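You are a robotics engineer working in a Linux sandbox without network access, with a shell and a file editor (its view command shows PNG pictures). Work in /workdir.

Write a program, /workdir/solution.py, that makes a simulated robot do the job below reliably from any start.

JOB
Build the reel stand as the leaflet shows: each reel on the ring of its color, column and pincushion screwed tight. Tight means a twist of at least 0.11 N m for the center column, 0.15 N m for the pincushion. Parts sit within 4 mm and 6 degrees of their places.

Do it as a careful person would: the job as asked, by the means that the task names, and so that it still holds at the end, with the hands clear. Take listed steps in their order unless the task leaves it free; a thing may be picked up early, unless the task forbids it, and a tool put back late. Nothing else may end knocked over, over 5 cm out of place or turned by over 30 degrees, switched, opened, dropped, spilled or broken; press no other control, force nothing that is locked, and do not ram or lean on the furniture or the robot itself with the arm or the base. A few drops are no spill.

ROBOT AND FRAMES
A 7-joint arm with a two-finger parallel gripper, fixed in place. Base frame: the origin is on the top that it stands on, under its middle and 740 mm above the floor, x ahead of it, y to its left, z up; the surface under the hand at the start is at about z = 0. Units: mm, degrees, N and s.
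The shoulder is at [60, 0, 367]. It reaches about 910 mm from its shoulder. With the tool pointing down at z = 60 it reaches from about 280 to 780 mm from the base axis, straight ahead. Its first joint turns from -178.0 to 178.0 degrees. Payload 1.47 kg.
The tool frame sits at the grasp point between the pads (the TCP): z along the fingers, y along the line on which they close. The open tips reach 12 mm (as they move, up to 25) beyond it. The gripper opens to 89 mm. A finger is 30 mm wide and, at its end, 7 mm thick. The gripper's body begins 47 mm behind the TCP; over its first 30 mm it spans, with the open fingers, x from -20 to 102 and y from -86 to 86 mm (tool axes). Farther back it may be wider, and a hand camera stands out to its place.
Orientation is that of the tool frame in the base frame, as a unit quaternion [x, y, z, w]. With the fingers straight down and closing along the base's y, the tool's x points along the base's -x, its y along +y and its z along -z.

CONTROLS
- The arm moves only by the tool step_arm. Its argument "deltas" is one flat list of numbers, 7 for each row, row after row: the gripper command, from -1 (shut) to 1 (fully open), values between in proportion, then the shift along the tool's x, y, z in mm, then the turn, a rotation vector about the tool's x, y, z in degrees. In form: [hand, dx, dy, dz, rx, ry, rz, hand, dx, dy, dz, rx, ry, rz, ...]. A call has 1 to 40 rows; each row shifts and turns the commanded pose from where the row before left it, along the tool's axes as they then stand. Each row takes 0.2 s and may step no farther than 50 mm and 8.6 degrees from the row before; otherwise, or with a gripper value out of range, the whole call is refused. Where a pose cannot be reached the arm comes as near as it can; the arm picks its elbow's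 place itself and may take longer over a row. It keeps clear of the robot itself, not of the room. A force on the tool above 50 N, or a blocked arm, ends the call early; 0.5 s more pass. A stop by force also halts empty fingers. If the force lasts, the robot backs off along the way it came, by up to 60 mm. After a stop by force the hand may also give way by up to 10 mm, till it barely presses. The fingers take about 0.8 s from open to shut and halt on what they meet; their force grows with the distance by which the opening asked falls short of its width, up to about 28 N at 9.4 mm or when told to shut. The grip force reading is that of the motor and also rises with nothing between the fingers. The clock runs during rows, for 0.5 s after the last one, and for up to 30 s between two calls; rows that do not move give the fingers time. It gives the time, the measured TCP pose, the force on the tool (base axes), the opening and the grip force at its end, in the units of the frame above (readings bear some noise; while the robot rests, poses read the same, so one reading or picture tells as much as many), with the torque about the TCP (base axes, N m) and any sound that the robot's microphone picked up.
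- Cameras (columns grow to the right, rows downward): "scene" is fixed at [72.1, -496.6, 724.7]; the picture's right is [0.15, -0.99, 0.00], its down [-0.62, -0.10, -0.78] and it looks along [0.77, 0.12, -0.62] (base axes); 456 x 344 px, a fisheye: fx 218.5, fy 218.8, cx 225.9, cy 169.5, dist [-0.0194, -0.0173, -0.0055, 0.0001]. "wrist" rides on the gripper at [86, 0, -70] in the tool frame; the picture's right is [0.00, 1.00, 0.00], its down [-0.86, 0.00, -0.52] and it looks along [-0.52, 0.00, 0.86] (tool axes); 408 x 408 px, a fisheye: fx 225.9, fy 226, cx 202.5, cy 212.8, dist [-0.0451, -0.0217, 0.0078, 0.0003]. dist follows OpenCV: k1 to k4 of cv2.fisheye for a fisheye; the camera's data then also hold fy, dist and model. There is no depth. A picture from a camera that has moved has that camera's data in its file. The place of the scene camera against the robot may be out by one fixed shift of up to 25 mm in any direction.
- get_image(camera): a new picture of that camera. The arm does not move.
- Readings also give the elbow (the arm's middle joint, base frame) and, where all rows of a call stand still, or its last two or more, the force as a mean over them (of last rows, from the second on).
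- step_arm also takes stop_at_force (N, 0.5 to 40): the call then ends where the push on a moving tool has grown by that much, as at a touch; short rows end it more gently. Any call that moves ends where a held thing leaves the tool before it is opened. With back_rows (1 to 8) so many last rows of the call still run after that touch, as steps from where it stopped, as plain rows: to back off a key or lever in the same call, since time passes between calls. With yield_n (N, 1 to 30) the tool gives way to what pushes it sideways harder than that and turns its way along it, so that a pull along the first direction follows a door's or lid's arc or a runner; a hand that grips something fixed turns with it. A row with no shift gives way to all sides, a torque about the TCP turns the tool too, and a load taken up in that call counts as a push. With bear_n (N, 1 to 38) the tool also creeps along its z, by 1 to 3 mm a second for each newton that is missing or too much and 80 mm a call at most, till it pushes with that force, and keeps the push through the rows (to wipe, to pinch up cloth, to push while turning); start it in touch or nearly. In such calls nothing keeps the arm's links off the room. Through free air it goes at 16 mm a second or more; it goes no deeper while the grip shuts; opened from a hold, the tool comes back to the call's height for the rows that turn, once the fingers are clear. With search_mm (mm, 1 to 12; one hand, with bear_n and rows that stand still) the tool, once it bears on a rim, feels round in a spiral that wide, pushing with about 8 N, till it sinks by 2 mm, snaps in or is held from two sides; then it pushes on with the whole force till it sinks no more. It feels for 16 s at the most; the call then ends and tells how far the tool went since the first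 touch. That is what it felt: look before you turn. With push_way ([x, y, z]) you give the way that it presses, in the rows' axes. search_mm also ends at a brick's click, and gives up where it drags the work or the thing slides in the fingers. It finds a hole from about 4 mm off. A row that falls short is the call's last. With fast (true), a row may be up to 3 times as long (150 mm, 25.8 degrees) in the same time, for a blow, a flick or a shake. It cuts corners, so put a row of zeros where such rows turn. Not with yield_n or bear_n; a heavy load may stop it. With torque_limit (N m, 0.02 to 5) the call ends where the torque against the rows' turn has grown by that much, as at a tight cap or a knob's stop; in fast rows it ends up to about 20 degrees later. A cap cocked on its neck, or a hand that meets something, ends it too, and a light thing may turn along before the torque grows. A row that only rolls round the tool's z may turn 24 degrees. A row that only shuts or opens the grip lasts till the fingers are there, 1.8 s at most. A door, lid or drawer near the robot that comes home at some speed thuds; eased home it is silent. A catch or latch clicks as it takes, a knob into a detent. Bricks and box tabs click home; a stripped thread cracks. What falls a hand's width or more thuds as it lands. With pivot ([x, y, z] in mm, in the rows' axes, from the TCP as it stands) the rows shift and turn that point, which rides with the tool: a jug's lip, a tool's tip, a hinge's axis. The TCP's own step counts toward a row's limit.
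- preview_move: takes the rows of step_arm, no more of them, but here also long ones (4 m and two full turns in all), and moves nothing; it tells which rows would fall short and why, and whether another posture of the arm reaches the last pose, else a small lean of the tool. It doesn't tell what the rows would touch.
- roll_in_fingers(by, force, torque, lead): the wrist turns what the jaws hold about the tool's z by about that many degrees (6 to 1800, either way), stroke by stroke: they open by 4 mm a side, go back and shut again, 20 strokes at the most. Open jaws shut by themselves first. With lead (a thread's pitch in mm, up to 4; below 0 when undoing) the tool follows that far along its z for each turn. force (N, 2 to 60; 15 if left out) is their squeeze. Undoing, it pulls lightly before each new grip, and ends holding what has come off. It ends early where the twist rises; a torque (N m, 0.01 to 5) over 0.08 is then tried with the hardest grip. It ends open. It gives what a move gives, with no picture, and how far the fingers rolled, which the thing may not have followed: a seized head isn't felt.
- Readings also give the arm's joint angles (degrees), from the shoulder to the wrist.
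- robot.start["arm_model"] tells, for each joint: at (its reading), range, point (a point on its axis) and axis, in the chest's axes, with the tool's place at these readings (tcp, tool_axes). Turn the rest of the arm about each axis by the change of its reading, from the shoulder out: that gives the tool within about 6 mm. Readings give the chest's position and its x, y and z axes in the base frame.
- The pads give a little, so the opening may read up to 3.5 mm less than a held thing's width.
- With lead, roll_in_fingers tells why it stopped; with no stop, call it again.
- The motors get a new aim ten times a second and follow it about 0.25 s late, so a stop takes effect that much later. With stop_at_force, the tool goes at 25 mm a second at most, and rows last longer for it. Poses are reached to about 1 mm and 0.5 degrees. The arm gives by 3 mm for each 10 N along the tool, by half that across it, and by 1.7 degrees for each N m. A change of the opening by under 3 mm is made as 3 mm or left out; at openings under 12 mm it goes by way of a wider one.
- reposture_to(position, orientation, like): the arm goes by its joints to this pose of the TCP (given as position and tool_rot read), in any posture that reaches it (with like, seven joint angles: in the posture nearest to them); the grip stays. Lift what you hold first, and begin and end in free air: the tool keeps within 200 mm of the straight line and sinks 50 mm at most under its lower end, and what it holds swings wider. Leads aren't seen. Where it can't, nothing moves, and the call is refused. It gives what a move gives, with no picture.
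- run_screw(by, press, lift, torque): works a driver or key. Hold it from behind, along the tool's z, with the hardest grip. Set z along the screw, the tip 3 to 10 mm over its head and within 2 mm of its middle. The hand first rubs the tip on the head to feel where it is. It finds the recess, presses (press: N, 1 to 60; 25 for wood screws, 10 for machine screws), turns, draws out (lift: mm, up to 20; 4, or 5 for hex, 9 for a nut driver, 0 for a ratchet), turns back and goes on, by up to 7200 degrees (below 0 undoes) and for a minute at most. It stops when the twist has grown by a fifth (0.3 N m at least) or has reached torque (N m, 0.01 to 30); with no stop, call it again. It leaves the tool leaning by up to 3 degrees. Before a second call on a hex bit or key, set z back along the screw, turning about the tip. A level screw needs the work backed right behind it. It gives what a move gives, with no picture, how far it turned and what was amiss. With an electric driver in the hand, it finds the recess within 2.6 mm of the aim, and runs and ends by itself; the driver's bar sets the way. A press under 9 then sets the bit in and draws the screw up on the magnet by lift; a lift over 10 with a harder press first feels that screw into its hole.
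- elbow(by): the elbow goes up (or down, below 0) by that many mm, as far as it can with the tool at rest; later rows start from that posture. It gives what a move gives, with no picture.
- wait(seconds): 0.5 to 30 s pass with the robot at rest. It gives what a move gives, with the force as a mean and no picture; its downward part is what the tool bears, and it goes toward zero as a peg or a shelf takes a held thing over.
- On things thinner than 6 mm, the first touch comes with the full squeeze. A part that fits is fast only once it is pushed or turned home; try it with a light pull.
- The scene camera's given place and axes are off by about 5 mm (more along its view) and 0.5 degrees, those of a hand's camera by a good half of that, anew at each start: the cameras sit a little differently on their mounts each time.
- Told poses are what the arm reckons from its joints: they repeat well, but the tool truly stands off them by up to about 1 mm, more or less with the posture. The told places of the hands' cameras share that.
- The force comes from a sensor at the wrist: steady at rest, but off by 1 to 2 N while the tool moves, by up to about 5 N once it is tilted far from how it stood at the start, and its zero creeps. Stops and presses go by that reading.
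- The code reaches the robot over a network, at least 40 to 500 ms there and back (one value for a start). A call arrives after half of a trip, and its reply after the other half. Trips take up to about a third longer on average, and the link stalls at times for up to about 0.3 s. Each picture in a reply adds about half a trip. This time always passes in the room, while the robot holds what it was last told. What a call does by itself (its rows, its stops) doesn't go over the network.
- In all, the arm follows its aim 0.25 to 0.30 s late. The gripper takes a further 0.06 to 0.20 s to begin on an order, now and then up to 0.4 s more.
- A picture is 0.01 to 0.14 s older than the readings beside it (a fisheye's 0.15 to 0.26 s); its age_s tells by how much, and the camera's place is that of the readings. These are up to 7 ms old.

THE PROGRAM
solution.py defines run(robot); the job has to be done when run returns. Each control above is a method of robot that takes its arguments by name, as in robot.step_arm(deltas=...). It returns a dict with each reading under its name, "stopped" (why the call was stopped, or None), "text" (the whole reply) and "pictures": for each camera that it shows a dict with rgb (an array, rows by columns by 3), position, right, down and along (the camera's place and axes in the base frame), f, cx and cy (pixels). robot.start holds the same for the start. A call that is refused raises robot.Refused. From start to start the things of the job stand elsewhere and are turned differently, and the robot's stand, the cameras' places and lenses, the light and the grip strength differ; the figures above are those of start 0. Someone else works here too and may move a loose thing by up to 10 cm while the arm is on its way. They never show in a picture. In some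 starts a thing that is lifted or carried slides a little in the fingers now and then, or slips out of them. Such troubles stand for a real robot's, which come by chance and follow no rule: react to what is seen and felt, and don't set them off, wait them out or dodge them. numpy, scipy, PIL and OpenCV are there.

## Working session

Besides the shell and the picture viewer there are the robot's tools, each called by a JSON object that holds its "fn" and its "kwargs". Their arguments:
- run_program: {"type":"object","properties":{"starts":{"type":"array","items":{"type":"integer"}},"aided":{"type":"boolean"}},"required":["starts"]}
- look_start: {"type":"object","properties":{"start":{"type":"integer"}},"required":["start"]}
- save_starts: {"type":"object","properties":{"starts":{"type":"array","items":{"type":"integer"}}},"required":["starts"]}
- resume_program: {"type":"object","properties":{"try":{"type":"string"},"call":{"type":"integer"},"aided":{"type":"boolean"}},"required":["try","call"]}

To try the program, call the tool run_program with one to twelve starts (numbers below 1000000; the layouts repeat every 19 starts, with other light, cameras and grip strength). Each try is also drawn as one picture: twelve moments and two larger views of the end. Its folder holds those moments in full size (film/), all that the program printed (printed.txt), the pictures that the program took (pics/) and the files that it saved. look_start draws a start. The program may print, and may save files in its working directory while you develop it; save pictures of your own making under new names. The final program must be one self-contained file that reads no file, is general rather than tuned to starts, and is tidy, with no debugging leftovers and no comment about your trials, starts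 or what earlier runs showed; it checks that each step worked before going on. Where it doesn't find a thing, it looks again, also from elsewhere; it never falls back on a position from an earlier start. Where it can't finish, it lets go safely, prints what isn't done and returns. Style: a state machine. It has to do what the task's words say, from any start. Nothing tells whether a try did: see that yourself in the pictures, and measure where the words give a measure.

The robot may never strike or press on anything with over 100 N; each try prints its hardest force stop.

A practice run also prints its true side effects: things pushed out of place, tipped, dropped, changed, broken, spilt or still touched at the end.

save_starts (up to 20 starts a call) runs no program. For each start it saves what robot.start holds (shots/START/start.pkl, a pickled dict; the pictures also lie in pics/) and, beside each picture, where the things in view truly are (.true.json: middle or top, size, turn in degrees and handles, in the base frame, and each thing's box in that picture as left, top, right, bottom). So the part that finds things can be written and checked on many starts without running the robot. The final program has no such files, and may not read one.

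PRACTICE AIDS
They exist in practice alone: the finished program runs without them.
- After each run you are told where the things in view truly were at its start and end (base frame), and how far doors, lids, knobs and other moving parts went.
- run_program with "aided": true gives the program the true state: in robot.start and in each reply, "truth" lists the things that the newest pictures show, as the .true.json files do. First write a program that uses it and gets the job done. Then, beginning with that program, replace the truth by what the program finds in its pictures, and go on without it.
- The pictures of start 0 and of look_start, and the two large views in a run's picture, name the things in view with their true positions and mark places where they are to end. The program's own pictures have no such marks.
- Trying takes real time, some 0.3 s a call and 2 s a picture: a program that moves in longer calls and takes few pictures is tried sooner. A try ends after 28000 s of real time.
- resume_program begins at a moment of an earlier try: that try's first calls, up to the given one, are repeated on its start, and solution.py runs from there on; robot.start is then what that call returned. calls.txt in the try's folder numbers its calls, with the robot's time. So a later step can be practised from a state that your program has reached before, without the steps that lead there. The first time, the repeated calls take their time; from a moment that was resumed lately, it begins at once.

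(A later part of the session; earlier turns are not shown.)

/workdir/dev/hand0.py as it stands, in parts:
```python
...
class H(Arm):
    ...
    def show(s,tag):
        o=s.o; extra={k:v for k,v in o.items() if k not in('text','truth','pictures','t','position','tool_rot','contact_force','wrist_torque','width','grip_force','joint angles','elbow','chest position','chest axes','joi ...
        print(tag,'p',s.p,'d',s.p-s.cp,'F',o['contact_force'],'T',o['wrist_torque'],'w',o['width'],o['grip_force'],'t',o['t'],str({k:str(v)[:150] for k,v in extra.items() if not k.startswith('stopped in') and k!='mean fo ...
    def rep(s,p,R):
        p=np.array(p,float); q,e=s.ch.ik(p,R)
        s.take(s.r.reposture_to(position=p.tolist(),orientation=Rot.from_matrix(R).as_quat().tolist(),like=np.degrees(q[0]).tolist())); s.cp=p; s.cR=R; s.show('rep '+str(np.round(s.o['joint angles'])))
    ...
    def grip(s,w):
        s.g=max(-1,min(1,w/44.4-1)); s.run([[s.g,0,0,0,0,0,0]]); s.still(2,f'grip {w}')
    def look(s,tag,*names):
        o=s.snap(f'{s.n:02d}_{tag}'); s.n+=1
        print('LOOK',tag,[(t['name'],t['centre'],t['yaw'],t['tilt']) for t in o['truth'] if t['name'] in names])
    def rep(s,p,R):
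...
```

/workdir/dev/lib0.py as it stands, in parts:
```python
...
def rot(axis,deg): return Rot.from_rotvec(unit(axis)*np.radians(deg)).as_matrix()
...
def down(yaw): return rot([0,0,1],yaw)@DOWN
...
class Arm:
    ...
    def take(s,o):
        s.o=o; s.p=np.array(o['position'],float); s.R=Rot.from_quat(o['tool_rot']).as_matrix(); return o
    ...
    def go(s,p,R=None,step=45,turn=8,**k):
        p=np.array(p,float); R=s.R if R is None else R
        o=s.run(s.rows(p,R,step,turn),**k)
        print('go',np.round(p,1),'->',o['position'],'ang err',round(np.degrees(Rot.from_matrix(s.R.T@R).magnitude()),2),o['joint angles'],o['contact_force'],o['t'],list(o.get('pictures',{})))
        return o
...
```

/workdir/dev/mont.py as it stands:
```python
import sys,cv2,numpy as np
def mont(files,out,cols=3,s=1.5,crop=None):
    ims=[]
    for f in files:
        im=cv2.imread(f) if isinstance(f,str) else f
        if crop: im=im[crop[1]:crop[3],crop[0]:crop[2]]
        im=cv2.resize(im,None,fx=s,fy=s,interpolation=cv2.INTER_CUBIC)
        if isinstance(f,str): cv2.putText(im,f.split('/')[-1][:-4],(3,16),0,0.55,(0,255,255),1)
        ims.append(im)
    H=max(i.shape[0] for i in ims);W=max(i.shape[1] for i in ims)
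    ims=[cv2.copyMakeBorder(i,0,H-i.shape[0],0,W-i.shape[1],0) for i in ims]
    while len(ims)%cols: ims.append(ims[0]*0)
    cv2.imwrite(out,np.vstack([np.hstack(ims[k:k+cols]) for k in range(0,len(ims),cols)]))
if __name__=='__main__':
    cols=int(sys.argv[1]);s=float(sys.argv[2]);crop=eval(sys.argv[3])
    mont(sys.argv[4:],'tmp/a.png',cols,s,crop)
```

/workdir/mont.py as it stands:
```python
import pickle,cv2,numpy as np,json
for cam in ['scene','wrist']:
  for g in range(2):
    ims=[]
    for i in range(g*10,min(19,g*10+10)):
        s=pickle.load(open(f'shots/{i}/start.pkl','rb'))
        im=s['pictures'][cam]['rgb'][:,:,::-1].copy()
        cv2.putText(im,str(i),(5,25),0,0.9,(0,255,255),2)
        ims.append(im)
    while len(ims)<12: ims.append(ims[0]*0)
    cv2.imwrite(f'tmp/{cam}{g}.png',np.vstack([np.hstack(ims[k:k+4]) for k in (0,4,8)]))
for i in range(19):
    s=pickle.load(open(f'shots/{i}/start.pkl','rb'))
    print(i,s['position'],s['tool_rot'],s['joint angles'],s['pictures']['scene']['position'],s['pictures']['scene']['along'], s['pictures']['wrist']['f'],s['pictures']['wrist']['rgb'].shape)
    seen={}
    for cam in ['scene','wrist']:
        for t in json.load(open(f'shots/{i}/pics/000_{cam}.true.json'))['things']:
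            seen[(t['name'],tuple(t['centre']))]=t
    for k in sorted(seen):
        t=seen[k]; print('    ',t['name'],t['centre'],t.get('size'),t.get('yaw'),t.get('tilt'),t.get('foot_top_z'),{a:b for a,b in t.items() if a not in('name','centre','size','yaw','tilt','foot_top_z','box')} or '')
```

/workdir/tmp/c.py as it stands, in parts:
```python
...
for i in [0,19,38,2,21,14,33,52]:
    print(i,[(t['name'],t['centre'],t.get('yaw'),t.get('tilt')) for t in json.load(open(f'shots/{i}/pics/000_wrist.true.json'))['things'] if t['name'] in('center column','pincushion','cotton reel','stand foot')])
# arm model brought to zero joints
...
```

View /workdir/tmp/a.png

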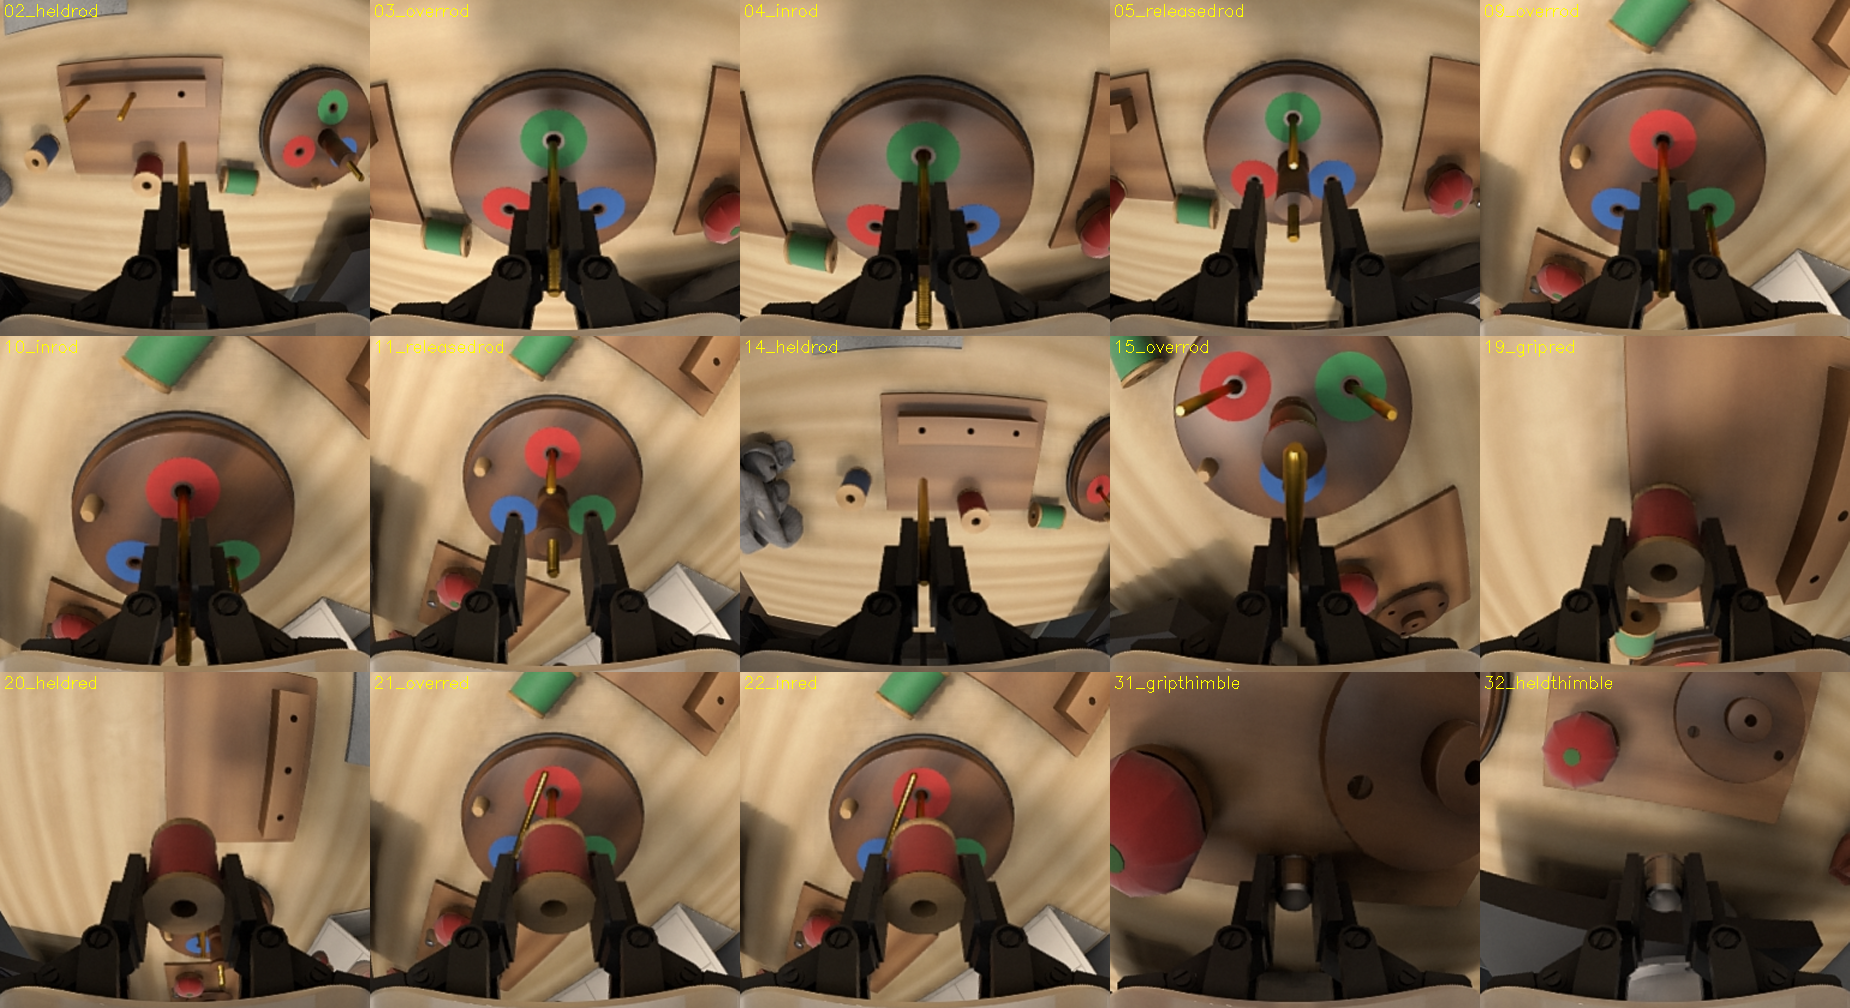

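```bash
cd /workdir; cat dev/lib0.py dev/kin0.py dev/hand0.py > solution.py; cat >> solution.py <<'E'
def run(robot):
    h=H(robot); h.g=0; F=np.array([280,280,0.])
    def twist(tag,n,d,name):
        out=[]
        for i in range(n):
            h.take(robot.step_arm(deltas=[-1,0,0,0,0,0,d]+[-1,0,0,0,0,0,0]*2)); out.append(h.o['wrist_torque'][2])
            if 'sound' in h.o['text'] or 'crack' in h.o['text']: print(h.o['text'])
        h.cR=h.cR@rot(Z,n*d); print('TWIST',tag,out); h.look(tag,name,'stand foot')
    h.grip(0); twist('col',14,1.5,'center column'); h.grip(44); h.grip(0); twist('colback',10,-1.5,'center column'); h.grip(44);h.grip(0); twist('col',14,1.5,'center column'); h.grip(44)
    h.go(h.p+Z*100)
    R=down(182); p=np.array([292.5,-3,24+24.5]); h.grip(50)
    h.rep(p+Z*130,R); h.go(p+Z*40); h.look('preplate'); h.go(p,step=5,stop_at_force=5); h.grip(0); h.look('gripplate')
    h.go(p+Z*150); h.look('heldplate','top plate')
    t=F+Z*(48.5+74); h.rep(t+Z*76,down(180)); h.go(t+Z*55); h.look('overplate','top plate'); h.go(t+Z*30); h.look('overplate','top plate'); h.go(t-Z*4,step=1,stop_at_force=3); h.look('inplate','top plate')
    h.grip(50); h.go(h.cp+Z*70); h.look('relplate','top plate')
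    R=down(210); p=np.array([245,111,8+12+22.]); h.grip(76)
    h.rep(p+Z*150+[25,15,0],R); h.go(p+Z*50); h.look('prepin'); h.go(p,step=5,stop_at_force=5); h.grip(0); h.look('grippin')
    h.go(p+Z*150+[25,15,0]); h.look('heldpin','pincushion')
    t=F+Z*(34+109); R=down(140); h.rep(t+Z*50,R); h.go(t+Z*12); h.look('overpin','pincushion'); h.go(t-Z*4,step=1,stop_at_force=3); h.look('inpin','pincushion')
    for k in range(3):
        h.take(robot.roll_in_fingers(by=720,force=20,torque=0.13,lead=1.5)); h.show('roll'); h.look('rolled','center column','stand foot','pincushion','top plate')
        if h.o['stopped']: break
    h.cp=h.p.copy(); h.cR=h.R.copy()
    h.grip(0); twist('pin',14,1.5,'pincushion'); twist('pin',14,1.5,'pincushion'); twist('pin',14,1.5,'pincushion'); h.grip(88)
    h.go(h.cp+Z*80)
    for p,yaw in (([260,220,260],20),([360,0,260],0),([330,-150,300],-20),([150,330,260],60)):
        h.rep(p,down(yaw+150)@rot([0,1,0],-10)); h.look('base')
        h.go(p,down(yaw+150)@rot([0,1,0],-25)); h.look('base')
E
```

```text
(no output)
```

{"fn": "resume_program", "kwargs": {"try": "008_start35", "call": 48, "aided": true}}

```text
start 35: the program ran to its end; ended at 512 s after 169 calls; force stops 0; side effects: none; picture: runs/011_start35/film.png
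truly, at the start (base frame, mm): brass rod middle [330.0, 560.0, 52.0], turned 90.0 degrees; cotton reel middle [232.0, 499.0, 31.0], turned 123.0 degrees; brass rod middle [330.0, 510.0, 52.0], turned 90.0 degrees; cotton reel middle [210.0, 386.0, 17.0], turned 172.0 degrees; brass rod middle [330.0, 460.0, 52.0], turned 90.0 degrees; cotton reel middle [257.0, 640.0, 23.0], turned 167.0 degrees; top plate middle [293.0, -3.0, 26.0], turned -88.0 degrees; thimble middle [219.0, 45.0, 19.0], turned 92.0 degrees; center column middle [377.0, -7.0, 21.0], turned -148.0 degrees; pincushion middle [245.0, 111.0, 31.0], turned 92.0 degrees; stand foot middle [280.0, 280.0, 21.0], turned -90.0 degrees; reel board middle [290.0, 510.0, 16.0], turned -90.0 degrees
truly, at the end (base frame, mm): cotton reel middle [232.0, 499.0, 31.0], turned 123.0 degrees; cotton reel middle [210.0, 386.0, 17.0], turned 172.0 degrees; cotton reel middle [257.0, 640.0, 23.0], turned 167.0 degrees; top plate middle [279.0, 279.0, 95.0], turned -92.0 degrees; thimble middle [219.0, 45.0, 19.0], turned 92.0 degrees; pincushion middle [280.0, 279.0, 127.0], turned -17.0 degrees; stand foot middle [280.0, 279.0, 21.0], turned -91.0 degrees; reel board middle [290.0, 510.0, 16.0], turned -90.0 degrees; top parts board middle [292.0, 42.0, 9.0], turned -88.0 degrees
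 430.5 {'fingers rolled': '720.0', 'strokes': '5'}
LOOK rolled [('top plate', [279.0, 280.0, 95.0], -91.0, 0), ('center column', [280.0, 280.0, 71.0], 126.0, 0), ('pincushion', [280.0, 280.0, 127.0], 20.0, 0), ('stand foot', [280.0, 280.0, 21.0], -90.0, 0)]
grip 0 p [279.  279.9 142.3] d [0.  0.  0.3] F [0.1, 0.3, 0.2] T [-0.04, 0.04, 0.01] w 55.1 27.8 t 433.7 
TWIST pin [0.08, 0.11, 0.11, 0.14, 0.14, 0.16, 0.17, 0.22, 0.2, 0.25, 0.23, 0.29, 0.32, 0.34]
LOOK pin [('pincushion', [280.0, 280.0, 127.0], 0.0, 0), ('stand foot', [280.0, 280.0, 21.0], -90.0, 0)]
TWIST pin [0.38, 0.41, 0.45, 0.49, 0.56, 0.59, 0.61, 0.65, 0.69, 0.66, 0.62, 0.6, 0.57, 0.54]
LOOK pin [('pincushion', [280.0, 279.0, 127.0], -14.0, 0), ('stand foot', [280.0, 280.0, 21.0], -90.0, 0)]
TWIST pin [0.34, 0.47, 0.44, 0.38, 0.38, 0.37, 0.38, 0.51, 0.59, 0.65, 0.69, 0.7, 0.69, 0.58]
LOOK pin [('pincushion', [280.0, 279.0, 127.0], -17.0, 0), ('stand foot', [280.0, 279.0, 21.0], -91.0, 0)]
grip 88 p [278.7 280.6 141.5] d [-0.3  0.7 -0.5] F [0.0, 0.5, 0.4] T [-0.06, 0.0, -0.01] w 88.2 0.0 t 491.4 
go p [278.5 279.6 221.7] d [-0.5 -0.3 -0.3] F [0.1, 0.4, 0.5] T [-0.04, 0.02, -0.01] w 88.2 0.1 t 492.7 
   ik [ 43.7 -24.5  -1.3 151.3   8.6  59.5  47.8] [0.] 2
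rep [ 42. -25.   0. 151.   9.  60.  47.] p [259.8 219.3 260.2] d [-0.2 -0.7  0.2] F [0.2, 0.5, 0.4] T [-0.06, 0.02, 0.0] w 88.2 0.0 t 496.5 
LOOK base []
go p [259.9 219.8 260.2] d [-0.1 -0.2  0.2] F [0.2, 0.3, 0.5] T [-0.02, -0.01, 0.02] w 88.2 0.0 t 497.8 
LOOK base []
   ik [ -2.5 -21.3  -0.6 148.2   4.9  62.1  24.4] [0.] 1
rep [ -2. -21.  -1. 148.   5.  62.  24.] p [359.7  -0.4 259.9] d [-0.3 -0.4 -0.1] F [0.0, 0.7, 0.0] T [-0.09, 0.02, 0.01] w 88.2 0.1 t 499.9 
LOOK base []
go p [360.4  -0.3 260.7] d [ 0.4 -0.3  0.7] F [0.3, 0.3, 0.3] T [-0.04, 0.03, 0.02] w 88.2 0.2 t 501.2 
LOOK base []
   ik [-30.9 -22.1  -0.4 141.8   3.3  69.8  17.4] [0.] 1
rep [-31. -22.  -0. 142.   4.  70.  17.] p [ 329.6 -150.3  300. ] d [-0.4 -0.3  0. ] F [0.5, 0.4, 0.4] T [-0.06, 0.07, 0.02] w 88.2 0.0 t 502.9 
LOOK base []
go p [ 330.  -150.6  300.5] d [ 0.  -0.6  0.5] F [0.5, 0.4, 0.5] T [-0.06, 0.04, 0.04] w 88.2 0.1 t 504.3 
LOOK base []
   ik [ 71.5 -13.8  -0.6 141.9   7.4  59.7  36.8] [0.] 2
rep [ 69. -14.   2. 142.   8.  60.  36.] p [150.  329.9 259.4] d [ 0.  -0.1 -0.6] F [0.2, 0.4, 0.3] T [-0.04, 0.03, 0.0] w 88.2 0.0 t 509.2 
LOOK base []
go p [149.5 329.8 260.2] d [-0.5 -0.2  0.2] F [0.3, 0.4, 0.3] T [-0.02, 0.03, 0.01] w 88.2 0.0 t 511.4 
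LOOK base []
```

```bash
cd /workdir; grep -E "^LOOK (in|rel|over|col|pin|roll)|stopped|REF|grip 0|TWIST|crack|sound" runs/011_start35/printed.txt | cut -c1-250 | sed "s/the force on the tool changed.*//;s/\.0\b//g"; tail -1 runs/011_start35/calls.txt; cd runs/011_start35;  python3 -c "
import sys,glob;sys.path.insert(0,'/workdir/dev')
from mont import *
mont(sorted(glob.glob('*plate.png'))[1:5]+sorted(glob.glob('*heldpin.png')+glob.glob('*inpin.png'))+sorted(glob.glob('*base.png'))[1::2],'/workdir/tmp/a.png',5,0.95)"
```

```text
grip 0 p [279.8 279.4  83.5] d [0.  0.  0.1] F [0.5, 0, 0.2] T [-0.01, 0.09, 0.01] w 25.5 27.5 t 160.4 
TWIST col [0.21, 0.2, 0.19, 0.19, 0.23, 0.25, 0.26, 0.32, 0.32, 0.3, 0.3, 0.27, 0.23, 0.16]
LOOK col [('center column', [280, 280, 71], 126, 0), ('stand foot', [280, 280, 21], -90, 0)]
grip 0 p [279.6 279.5  83.4] d [-0.2  0.1  0. ] F [0.2, 0, 0.5] T [0.01, 0.05, 0.01] w 25.8 28.1 t 183.7 
TWIST colback [-0.19, -0.16, -0.18, -0.17, -0.19, -0.18, -0.14, -0.14, -0.12, -0.12]
LOOK colback [('center column', [280, 280, 71], 141, 0), ('stand foot', [280, 280, 21], -90, 0)]
grip 0 p [279.7 279.6  83.4] d [-0.1  0.2  0. ] F [0.2, 0.1, 0.4] T [0.01, 0.04, 0] w 25.8 27.8 t 201.8 
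TWIST col [0.14, 0.13, 0.14, 0.18, 0.18, 0.19, 0.18, 0.19, 0.18, 0.18, 0.16, 0.21, 0.23, 0.27]
LOOK col [('center column', [280, 280, 71], 126, 0), ('stand foot', [280, 280, 21], -90, 0)]
grip 0 p [292.4  -3.2  48.6] d [-0.1 -0.2  0.1] F [0.1, 0.1, 0.3] T [0, 0.02, 0.01] w 33.8 28.3 t 238.3 
LOOK overplate [('top plate', [280, 280, 155], -91, 0)]
LOOK overplate [('top plate', [279, 280, 130], -91, 0)]
LOOK inplate [('top plate', [280, 279, 96], -91, 0)]
LOOK relplate [('top plate', [279, 280, 95], -91, 0)]
grip 0 p [244.7 111.4  42.2] d [-0.3  0.4  0.2] F [0.3, 0.5, 0.5] T [-0.02, -0.01, 0.01] w 55.1 28.4 t 268.3 
LOOK overpin [('pincushion', [280, 279, 143], 21, 0)]
go p [279.8 279.4 145.8] d [-0.2 -0.6  6.8] F [-0.5, 0.5, -0.2] T [-0.06, 0.03, 0.01] w 55.1 27.7 t 278.6 {'stopped': "stopped in row 10: 
LOOK inpin [('pincushion', [280, 279, 134], 21, 0)]
LOOK rolled [('top plate', [279, 280, 95], -91, 0), ('center column', [280, 280, 71], 126, 0), ('pincushion', [280, 280, 132], 21, 0), ('stand foot', [280, 280, 21], -90, 0)]
LOOK rolled [('top plate', [279, 280, 95], -91, 0), ('center column', [280, 280, 71], 126, 0), ('pincushion', [280, 280, 129], 20, 0), ('stand foot', [280, 280, 21], -90, 0)]
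LOOK rolled [('top plate', [279, 280, 95], -91, 0), ('center column', [280, 280, 71], 126, 0), ('pincushion', [280, 280, 127], 20, 0), ('stand foot', [280, 280, 21], -90, 0)]
grip 0 p [279.  279.9 142.3] d [0.  0.  0.3] F [0.1, 0.3, 0.2] T [-0.04, 0.04, 0.01] w 55.1 27.8 t 433.7 
TWIST pin [0.08, 0.11, 0.11, 0.14, 0.14, 0.16, 0.17, 0.22, 0.2, 0.25, 0.23, 0.29, 0.32, 0.34]
LOOK pin [('pincushion', [280, 280, 127], 0, 0), ('stand foot', [280, 280, 21], -90, 0)]
TWIST pin [0.38, 0.41, 0.45, 0.49, 0.56, 0.59, 0.61, 0.65, 0.69, 0.66, 0.62, 0.6, 0.57, 0.54]
LOOK pin [('pincushion', [280, 279, 127], -14, 0), ('stand foot', [280, 280, 21], -90, 0)]
TWIST pin [0.34, 0.47, 0.44, 0.38, 0.38, 0.37, 0.38, 0.51, 0.59, 0.65, 0.69, 0.7, 0.69, 0.58]
LOOK pin [('pincushion', [280, 279, 127], -17, 0), ('stand foot', [280, 279, 21], -91, 0)]
217 511.5 s get_image
```

View /workdir/tmp/a.png

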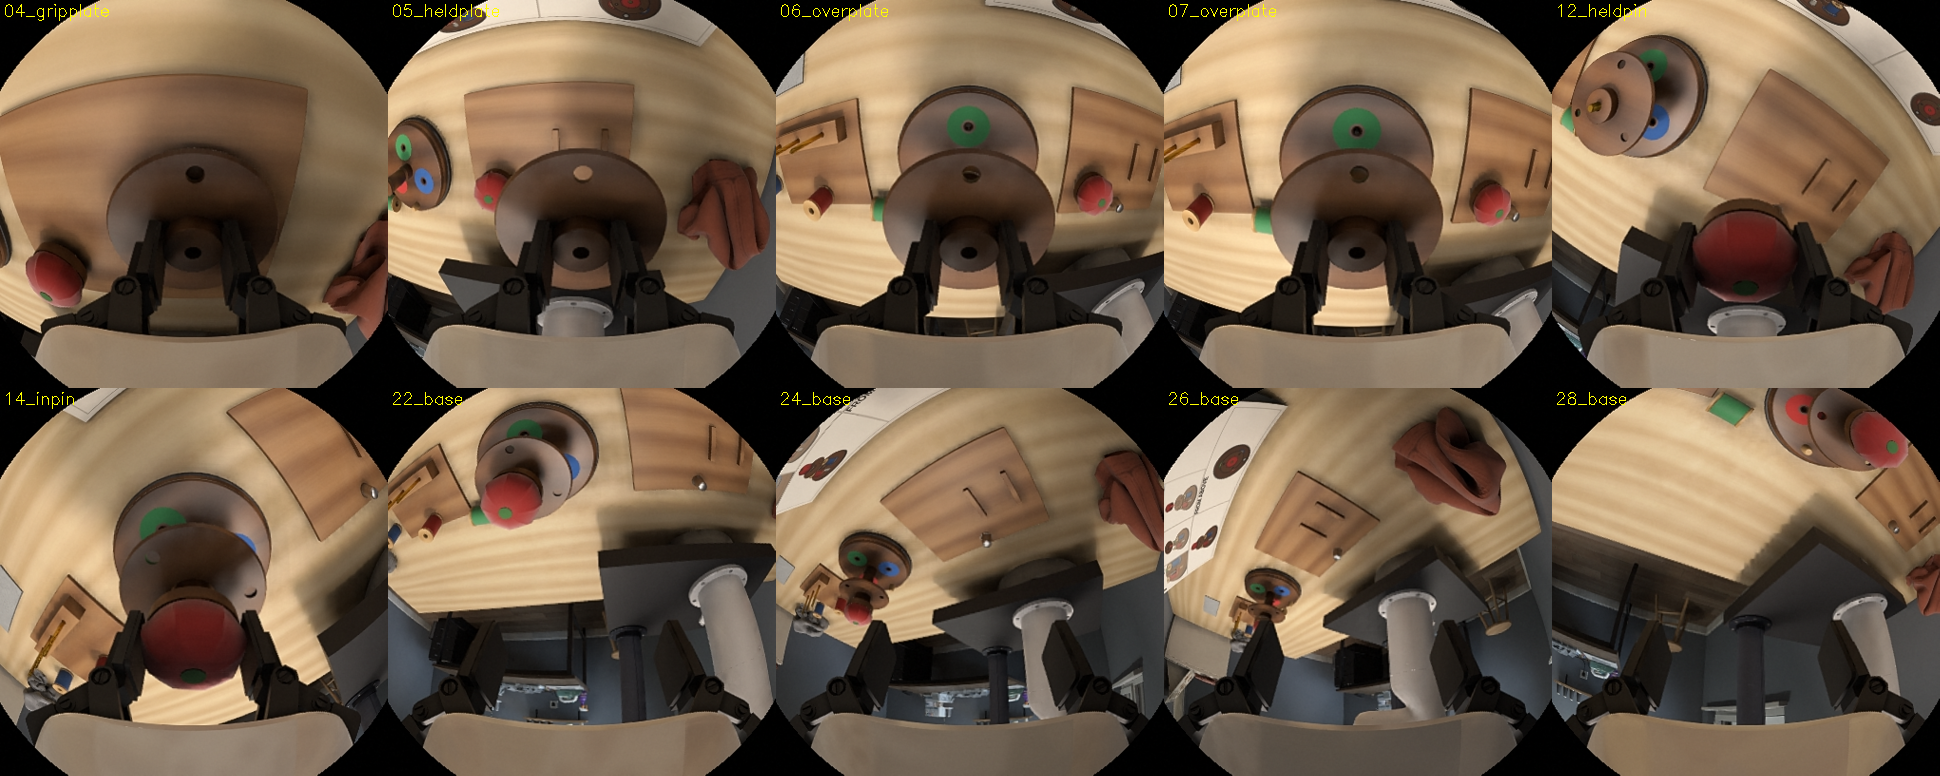

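```bash
cd /workdir; ls; ls dev tmp runs shots | head -120; cat dev/lib0.py dev/kin0.py dev/hand0.py dev/cam0.py dev/mont.py
```

```text
dev
mont.py
pics
runs
shots
solution.py
start0
tmp
dev:
cam0.py
hand0.py
kin0.py
lib0.py
mont.py

runs:
002_start1
003_start16
005_start35
006_start35
007_start35
008_start35
009_start35
010_start35
011_start35

shots:
0
1
10
11
12
13
14
15
16
17
18
19
2
20
21
22
23
24
25
26
3
33
38
4
5
52
6
7
8
9

tmp:
a.png
all.txt
b.png
c.py
cal.py
cal35.npy
prof.py
scene0.png
scene1.png
tri.py
wrist0.png
wrist1.png
import numpy as np, cv2, pickle
from scipy.spatial.transform import Rotation as Rot

def unit(v):
    v=np.asarray(v,float); return v/np.linalg.norm(v)
def rot(axis,deg): return Rot.from_rotvec(unit(axis)*np.radians(deg)).as_matrix()
DOWN=np.diag([-1.,1,-1])
def down(yaw): return rot([0,0,1],yaw)@DOWN
CAMP=np.array([86,0,-70.]); CAMZ=unit([-0.515,0,0.857])
class Arm:
    def __init__(s,robot):
        s.r=robot; s.take(robot.start); s.g=1.0; s.log=[]
    def take(s,o):
        s.o=o; s.p=np.array(o['position'],float); s.R=Rot.from_quat(o['tool_rot']).as_matrix(); return o
    def rows(s,p,R,step=45,turn=8,p0=None,R0=None):
        p0=s.p if p0 is None else p0; R0=s.R if R0 is None else R0
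        rv=Rot.from_matrix(R0.T@R).as_rotvec()
        n=int(max(1,np.ceil(np.linalg.norm(p-p0)/step),np.ceil(np.degrees(np.linalg.norm(rv))/turn)))
        out=[]
        for i in range(n):
            Ri=R0@Rot.from_rotvec(rv*i/n).as_matrix()
            out.append([s.g,*(Ri.T@(p-p0)/n),*np.degrees(rv/n)])
        return out
    def run(s,rows,**k):
        for i in range(0,len(rows),40):
            o=s.take(s.r.step_arm(deltas=[float(x) for r in rows[i:i+40] for x in r],**k))
            if o['stopped']: break
        return o
    def go(s,p,R=None,step=45,turn=8,**k):
        p=np.array(p,float); R=s.R if R is None else R
        o=s.run(s.rows(p,R,step,turn),**k)
        print('go',np.round(p,1),'->',o['position'],'ang err',round(np.degrees(Rot.from_matrix(s.R.T@R).magnitude()),2),o['joint angles'],o['contact_force'],o['t'],list(o.get('pictures',{})))
        return o
    def cam(s,c,R):
        return s.go(np.array(c)-R@CAMP,R)
    def snap(s,name):
        o=s.r.get_image(camera='wrist'); pic=o['pictures']['wrist']
        cv2.imwrite(name+'.png',pic['rgb'][:,:,::-1])
        pickle.dump(dict(pic=pic,p=s.p,R=s.R,truth=o.get('truth')),open(name+'.pkl','wb'))
        return o

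def rodrigues(w):
    return Rot.from_rotvec(w).as_matrix()
class Chain:
    def __init__(s,start):
        m=start['arm_model']
        P=np.array(m['point'],float);A=np.array(m['axis'],float);t=np.array(m['tcp'],float);T=np.array(m['tool_axes'],float).T
        A/=np.linalg.norm(A,axis=1)[:,None]
        for j in range(7):
            Rj=rot(A[j],-m['at'][j])
            P[j+1:]=(P[j+1:]-P[j])@Rj.T+P[j];A[j+1:]=A[j+1:]@Rj.T;t=Rj@(t-P[j])+P[j];T=Rj@T
        s.P=np.vstack([P,t])+[0,0,367.]; s.A=A; s.T=Rot.from_matrix(T).as_matrix()
        s.K=np.array([np.cross(np.eye(3),a) for a in A])
        s.lo,s.hi=np.radians(np.array(m['range'],float).T)
    def fk(s,q):
        n=len(q); R=np.tile(np.eye(3),(n,1,1)); p=np.tile(s.P[0],(n,1)); pts=[p]; ax=[]
        for j in range(7):
            ax.append(R@s.A[j]); K=s.K[j]
            R=R@(np.eye(3)+np.sin(q[:,j])[:,None,None]*K+(1-np.cos(q[:,j]))[:,None,None]*(K@K))
            p=p+R@(s.P[j+1]-s.P[j]); pts.append(p)
        return np.stack(pts,1),np.stack(ax,1),R@s.T
    def ik(s,p,R,q=None,iters=40,margin=4):
        p=np.atleast_2d(p); R=R.reshape(-1,3,3)
        if q is None:
            w=p-200*R[:,:,2]; az=np.arctan2(w[:,1],w[:,0]-60)
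            yaw=np.arctan2(-R[:,0,1],R[:,1,1])+np.pi
            q=np.tile(np.radians([0,15,0,125,0,40,0.]),(len(p),1)); q[:,0]=az
            q[:,6]=(az-yaw+np.pi)%(2*np.pi)-np.pi
        q=q.copy(); lo=s.lo+np.radians(margin); hi=s.hi-np.radians(margin)
        for it in range(iters):
            pts,ax,Rq=s.fk(q)
            e=np.hstack([(p-pts[:,7])/300,Rot.from_matrix(R@Rq.transpose(0,2,1)).as_rotvec()])
            J=np.concatenate([np.cross(ax,pts[:,7:]-pts[:,:7])/300,ax],2).transpose(0,2,1)
            z=np.zeros_like(q)
            if it<iters-6: z[:,2]=-0.3*q[:,2]; z[:,4]=-0.1*q[:,4]
            y=np.linalg.solve(J@J.transpose(0,2,1)+2e-3*np.eye(6),(e-(J@z[...,None])[...,0])[...,None])
            d=z+(J.transpose(0,2,1)@y)[...,0]
            d*=np.minimum(1,0.4/(np.abs(d).max(1,keepdims=True)+1e-9))
            q=np.clip(q+d,lo,hi)
        return q,np.linalg.norm(e,axis=1)*300

np.set_printoptions(precision=1,suppress=True,linewidth=200)
def frame(z,x):
    z=unit(z); x=unit(np.array(x,float)-np.dot(x,z)*z); return np.array([x,np.cross(z,x),z]).T
def tip(w): return 12+np.sqrt(55**2-(35.465-(88.8-w)/2)**2)-42.04
def hor(d): return np.array([np.cos(np.radians(d)),np.sin(np.radians(d)),0])
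Z=np.array([0,0,1.])
class H(Arm):
    def __init__(s,robot):
        super().__init__(robot); s.cp=s.p.copy(); s.cR=s.R.copy(); s.ch=Chain(robot.start); s.n=0
        if robot.start['width']<85 and robot.start['grip_force']>3: s.g=-1
    def show(s,tag):
        o=s.o; extra={k:v for k,v in o.items() if k not in('text','truth','pictures','t','position','tool_rot','contact_force','wrist_torque','width','grip_force','joint angles','elbow','chest position','chest axes','joints allow a turn about the tool\'s z of') and v is not None}
        print(tag,'p',s.p,'d',s.p-s.cp,'F',o['contact_force'],'T',o['wrist_torque'],'w',o['width'],o['grip_force'],'t',o['t'],str({k:str(v)[:150] for k,v in extra.items() if not k.startswith('stopped in') and k!='mean force'} or ''))
    def rep(s,p,R):
        p=np.array(p,float); q,e=s.ch.ik(p,R)
        s.take(s.r.reposture_to(position=p.tolist(),orientation=Rot.from_matrix(R).as_quat().tolist(),like=np.degrees(q[0]).tolist())); s.cp=p; s.cR=R; s.show('rep '+str(np.round(s.o['joint angles'])))
    def go(s,p,R=None,step=30,turn=8,tag='go',**k):
        p=np.array(p,float); R=s.cR if R is None else R
        o=s.run(s.rows(p,R,step,turn,s.cp,s.cR),**k); s.cp=p; s.cR=R; s.show(tag)
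        if o['stopped']:
            s.cp=s.p.copy(); s.cR=s.R.copy()
        return o
    def still(s,n=3,tag='still',**k):
        o=s.run([[s.g,0,0,0,0,0,0]]*n,**k); s.show(tag); return o
    def grip(s,w):
        s.g=max(-1,min(1,w/44.4-1)); s.run([[s.g,0,0,0,0,0,0]]); s.still(2,f'grip {w}')
    def look(s,tag,*names):
        o=s.snap(f'{s.n:02d}_{tag}'); s.n+=1
        print('LOOK',tag,[(t['name'],t['centre'],t['yaw'],t['tilt']) for t in o['truth'] if t['name'] in names])
    def rep(s,p,R):
        p=np.array(p,float); q,e=s.ch.ik(p,R); q0=np.radians(s.o['joint angles']); q=q[0]
        n=int(np.ceil(np.degrees(abs(q-q0).max())/70))
        print('   ik',np.degrees(q),e,n)
        for i in range(1,n+1):
            qi=q0+(q-q0)*i/n; pts,_,Ri=s.ch.fk(qi[None]); pi,Ri=(pts[0,7],Ri[0]) if i<n else (p,R)
            try: s.take(s.r.reposture_to(position=pi.tolist(),orientation=Rot.from_matrix(Ri).as_quat().tolist(),like=np.degrees(qi).tolist()))
            except s.r.Refused as ex:
                print('REFUSED',ex,pi,np.degrees(qi)); s.go(pi,Ri); print(s.o['joint angles'])
            s.cp=pi; s.cR=Ri
        s.show('rep '+str(np.round(s.o['joint angles'])))
import numpy as np, cv2, pickle
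from scipy.spatial.transform import Rotation as Rot
from scipy.optimize import least_squares
from scipy.ndimage import map_coordinates
np.set_printoptions(precision=2,suppress=True,linewidth=200)
class V:
    def __init__(s,f):
        d=pickle.load(open(f,'rb')); s.d=d; p=d['pic']; s.rgb=p['rgb']; s.pic=p
        s.R0=Rot.from_matrix(np.array([p['right'],p['down'],p['along']]).T).as_matrix(); s.c0=np.array(p['position']); s.set(np.zeros(6))
        s.img=s.rgb.astype(np.float32)
    def set(s,x):
        s.R=s.R0@Rot.from_rotvec(x[3:6],degrees=True).as_matrix(); s.c=s.c0+s.R0@x[:3]
    def proj(s,P):
        q=(P-s.c)@s.R; r=np.hypot(q[...,0],q[...,1])+1e-9; th=np.arctan2(r,q[...,2]); k=s.pic['dist']; t2=th*th
        d=th*(1+t2*(k[0]+t2*(k[1]+t2*(k[2]+t2*k[3]))))/r
        return np.stack([s.pic['f']*q[...,0]*d+s.pic['cx'],s.pic['fy']*q[...,1]*d+s.pic['cy']],-1)
    def ray(s,uv):
        uv=np.asarray(uv,float); x=(uv[...,0]-s.pic['cx'])/s.pic['f']; y=(uv[...,1]-s.pic['cy'])/s.pic['fy']; d=np.hypot(x,y)+1e-9; th=d.copy(); k=s.pic['dist']
        for _ in range(8): t2=th*th; th=d/(1+t2*(k[0]+t2*(k[1]+t2*(k[2]+t2*k[3]))))
        return np.stack([x/d*np.sin(th),y/d*np.sin(th),np.cos(th)],-1)@s.R.T
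    def samp(s,uv,img=None):
        img=s.img if img is None else img
        return np.stack([map_coordinates(img[...,c],[uv[...,1],uv[...,0]],order=1) for c in range(3)],-1)
    def ortho(s,o,ex,ey,w,h,res):
        X,Y=np.meshgrid(np.arange(-w,w,res),np.arange(-h,h,res))
        uv=s.proj(np.array(o)+X[...,None]*np.array(ex)+Y[...,None]*np.array(ey)).astype(np.float32)
        return cv2.remap(s.rgb,uv[...,0],uv[...,1],cv2.INTER_CUBIC)
import sys,cv2,numpy as np
def mont(files,out,cols=3,s=1.5,crop=None):
    ims=[]
    for f in files:
        im=cv2.imread(f) if isinstance(f,str) else f
        if crop: im=im[crop[1]:crop[3],crop[0]:crop[2]]
        im=cv2.resize(im,None,fx=s,fy=s,interpolation=cv2.INTER_CUBIC)
        if isinstance(f,str): cv2.putText(im,f.split('/')[-1][:-4],(3,16),0,0.55,(0,255,255),1)
        ims.append(im)
    H=max(i.shape[0] for i in ims);W=max(i.shape[1] for i in ims)
    ims=[cv2.copyMakeBorder(i,0,H-i.shape[0],0,W-i.shape[1],0) for i in ims]
    while len(ims)%cols: ims.append(ims[0]*0)
    cv2.imwrite(out,np.vstack([np.hstack(ims[k:k+cols]) for k in range(0,len(ims),cols)]))
if __name__=='__main__':
    cols=int(sys.argv[1]);s=float(sys.argv[2]);crop=eval(sys.argv[3])
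    mont(sys.argv[4:],'tmp/a.png',cols,s,crop)
```

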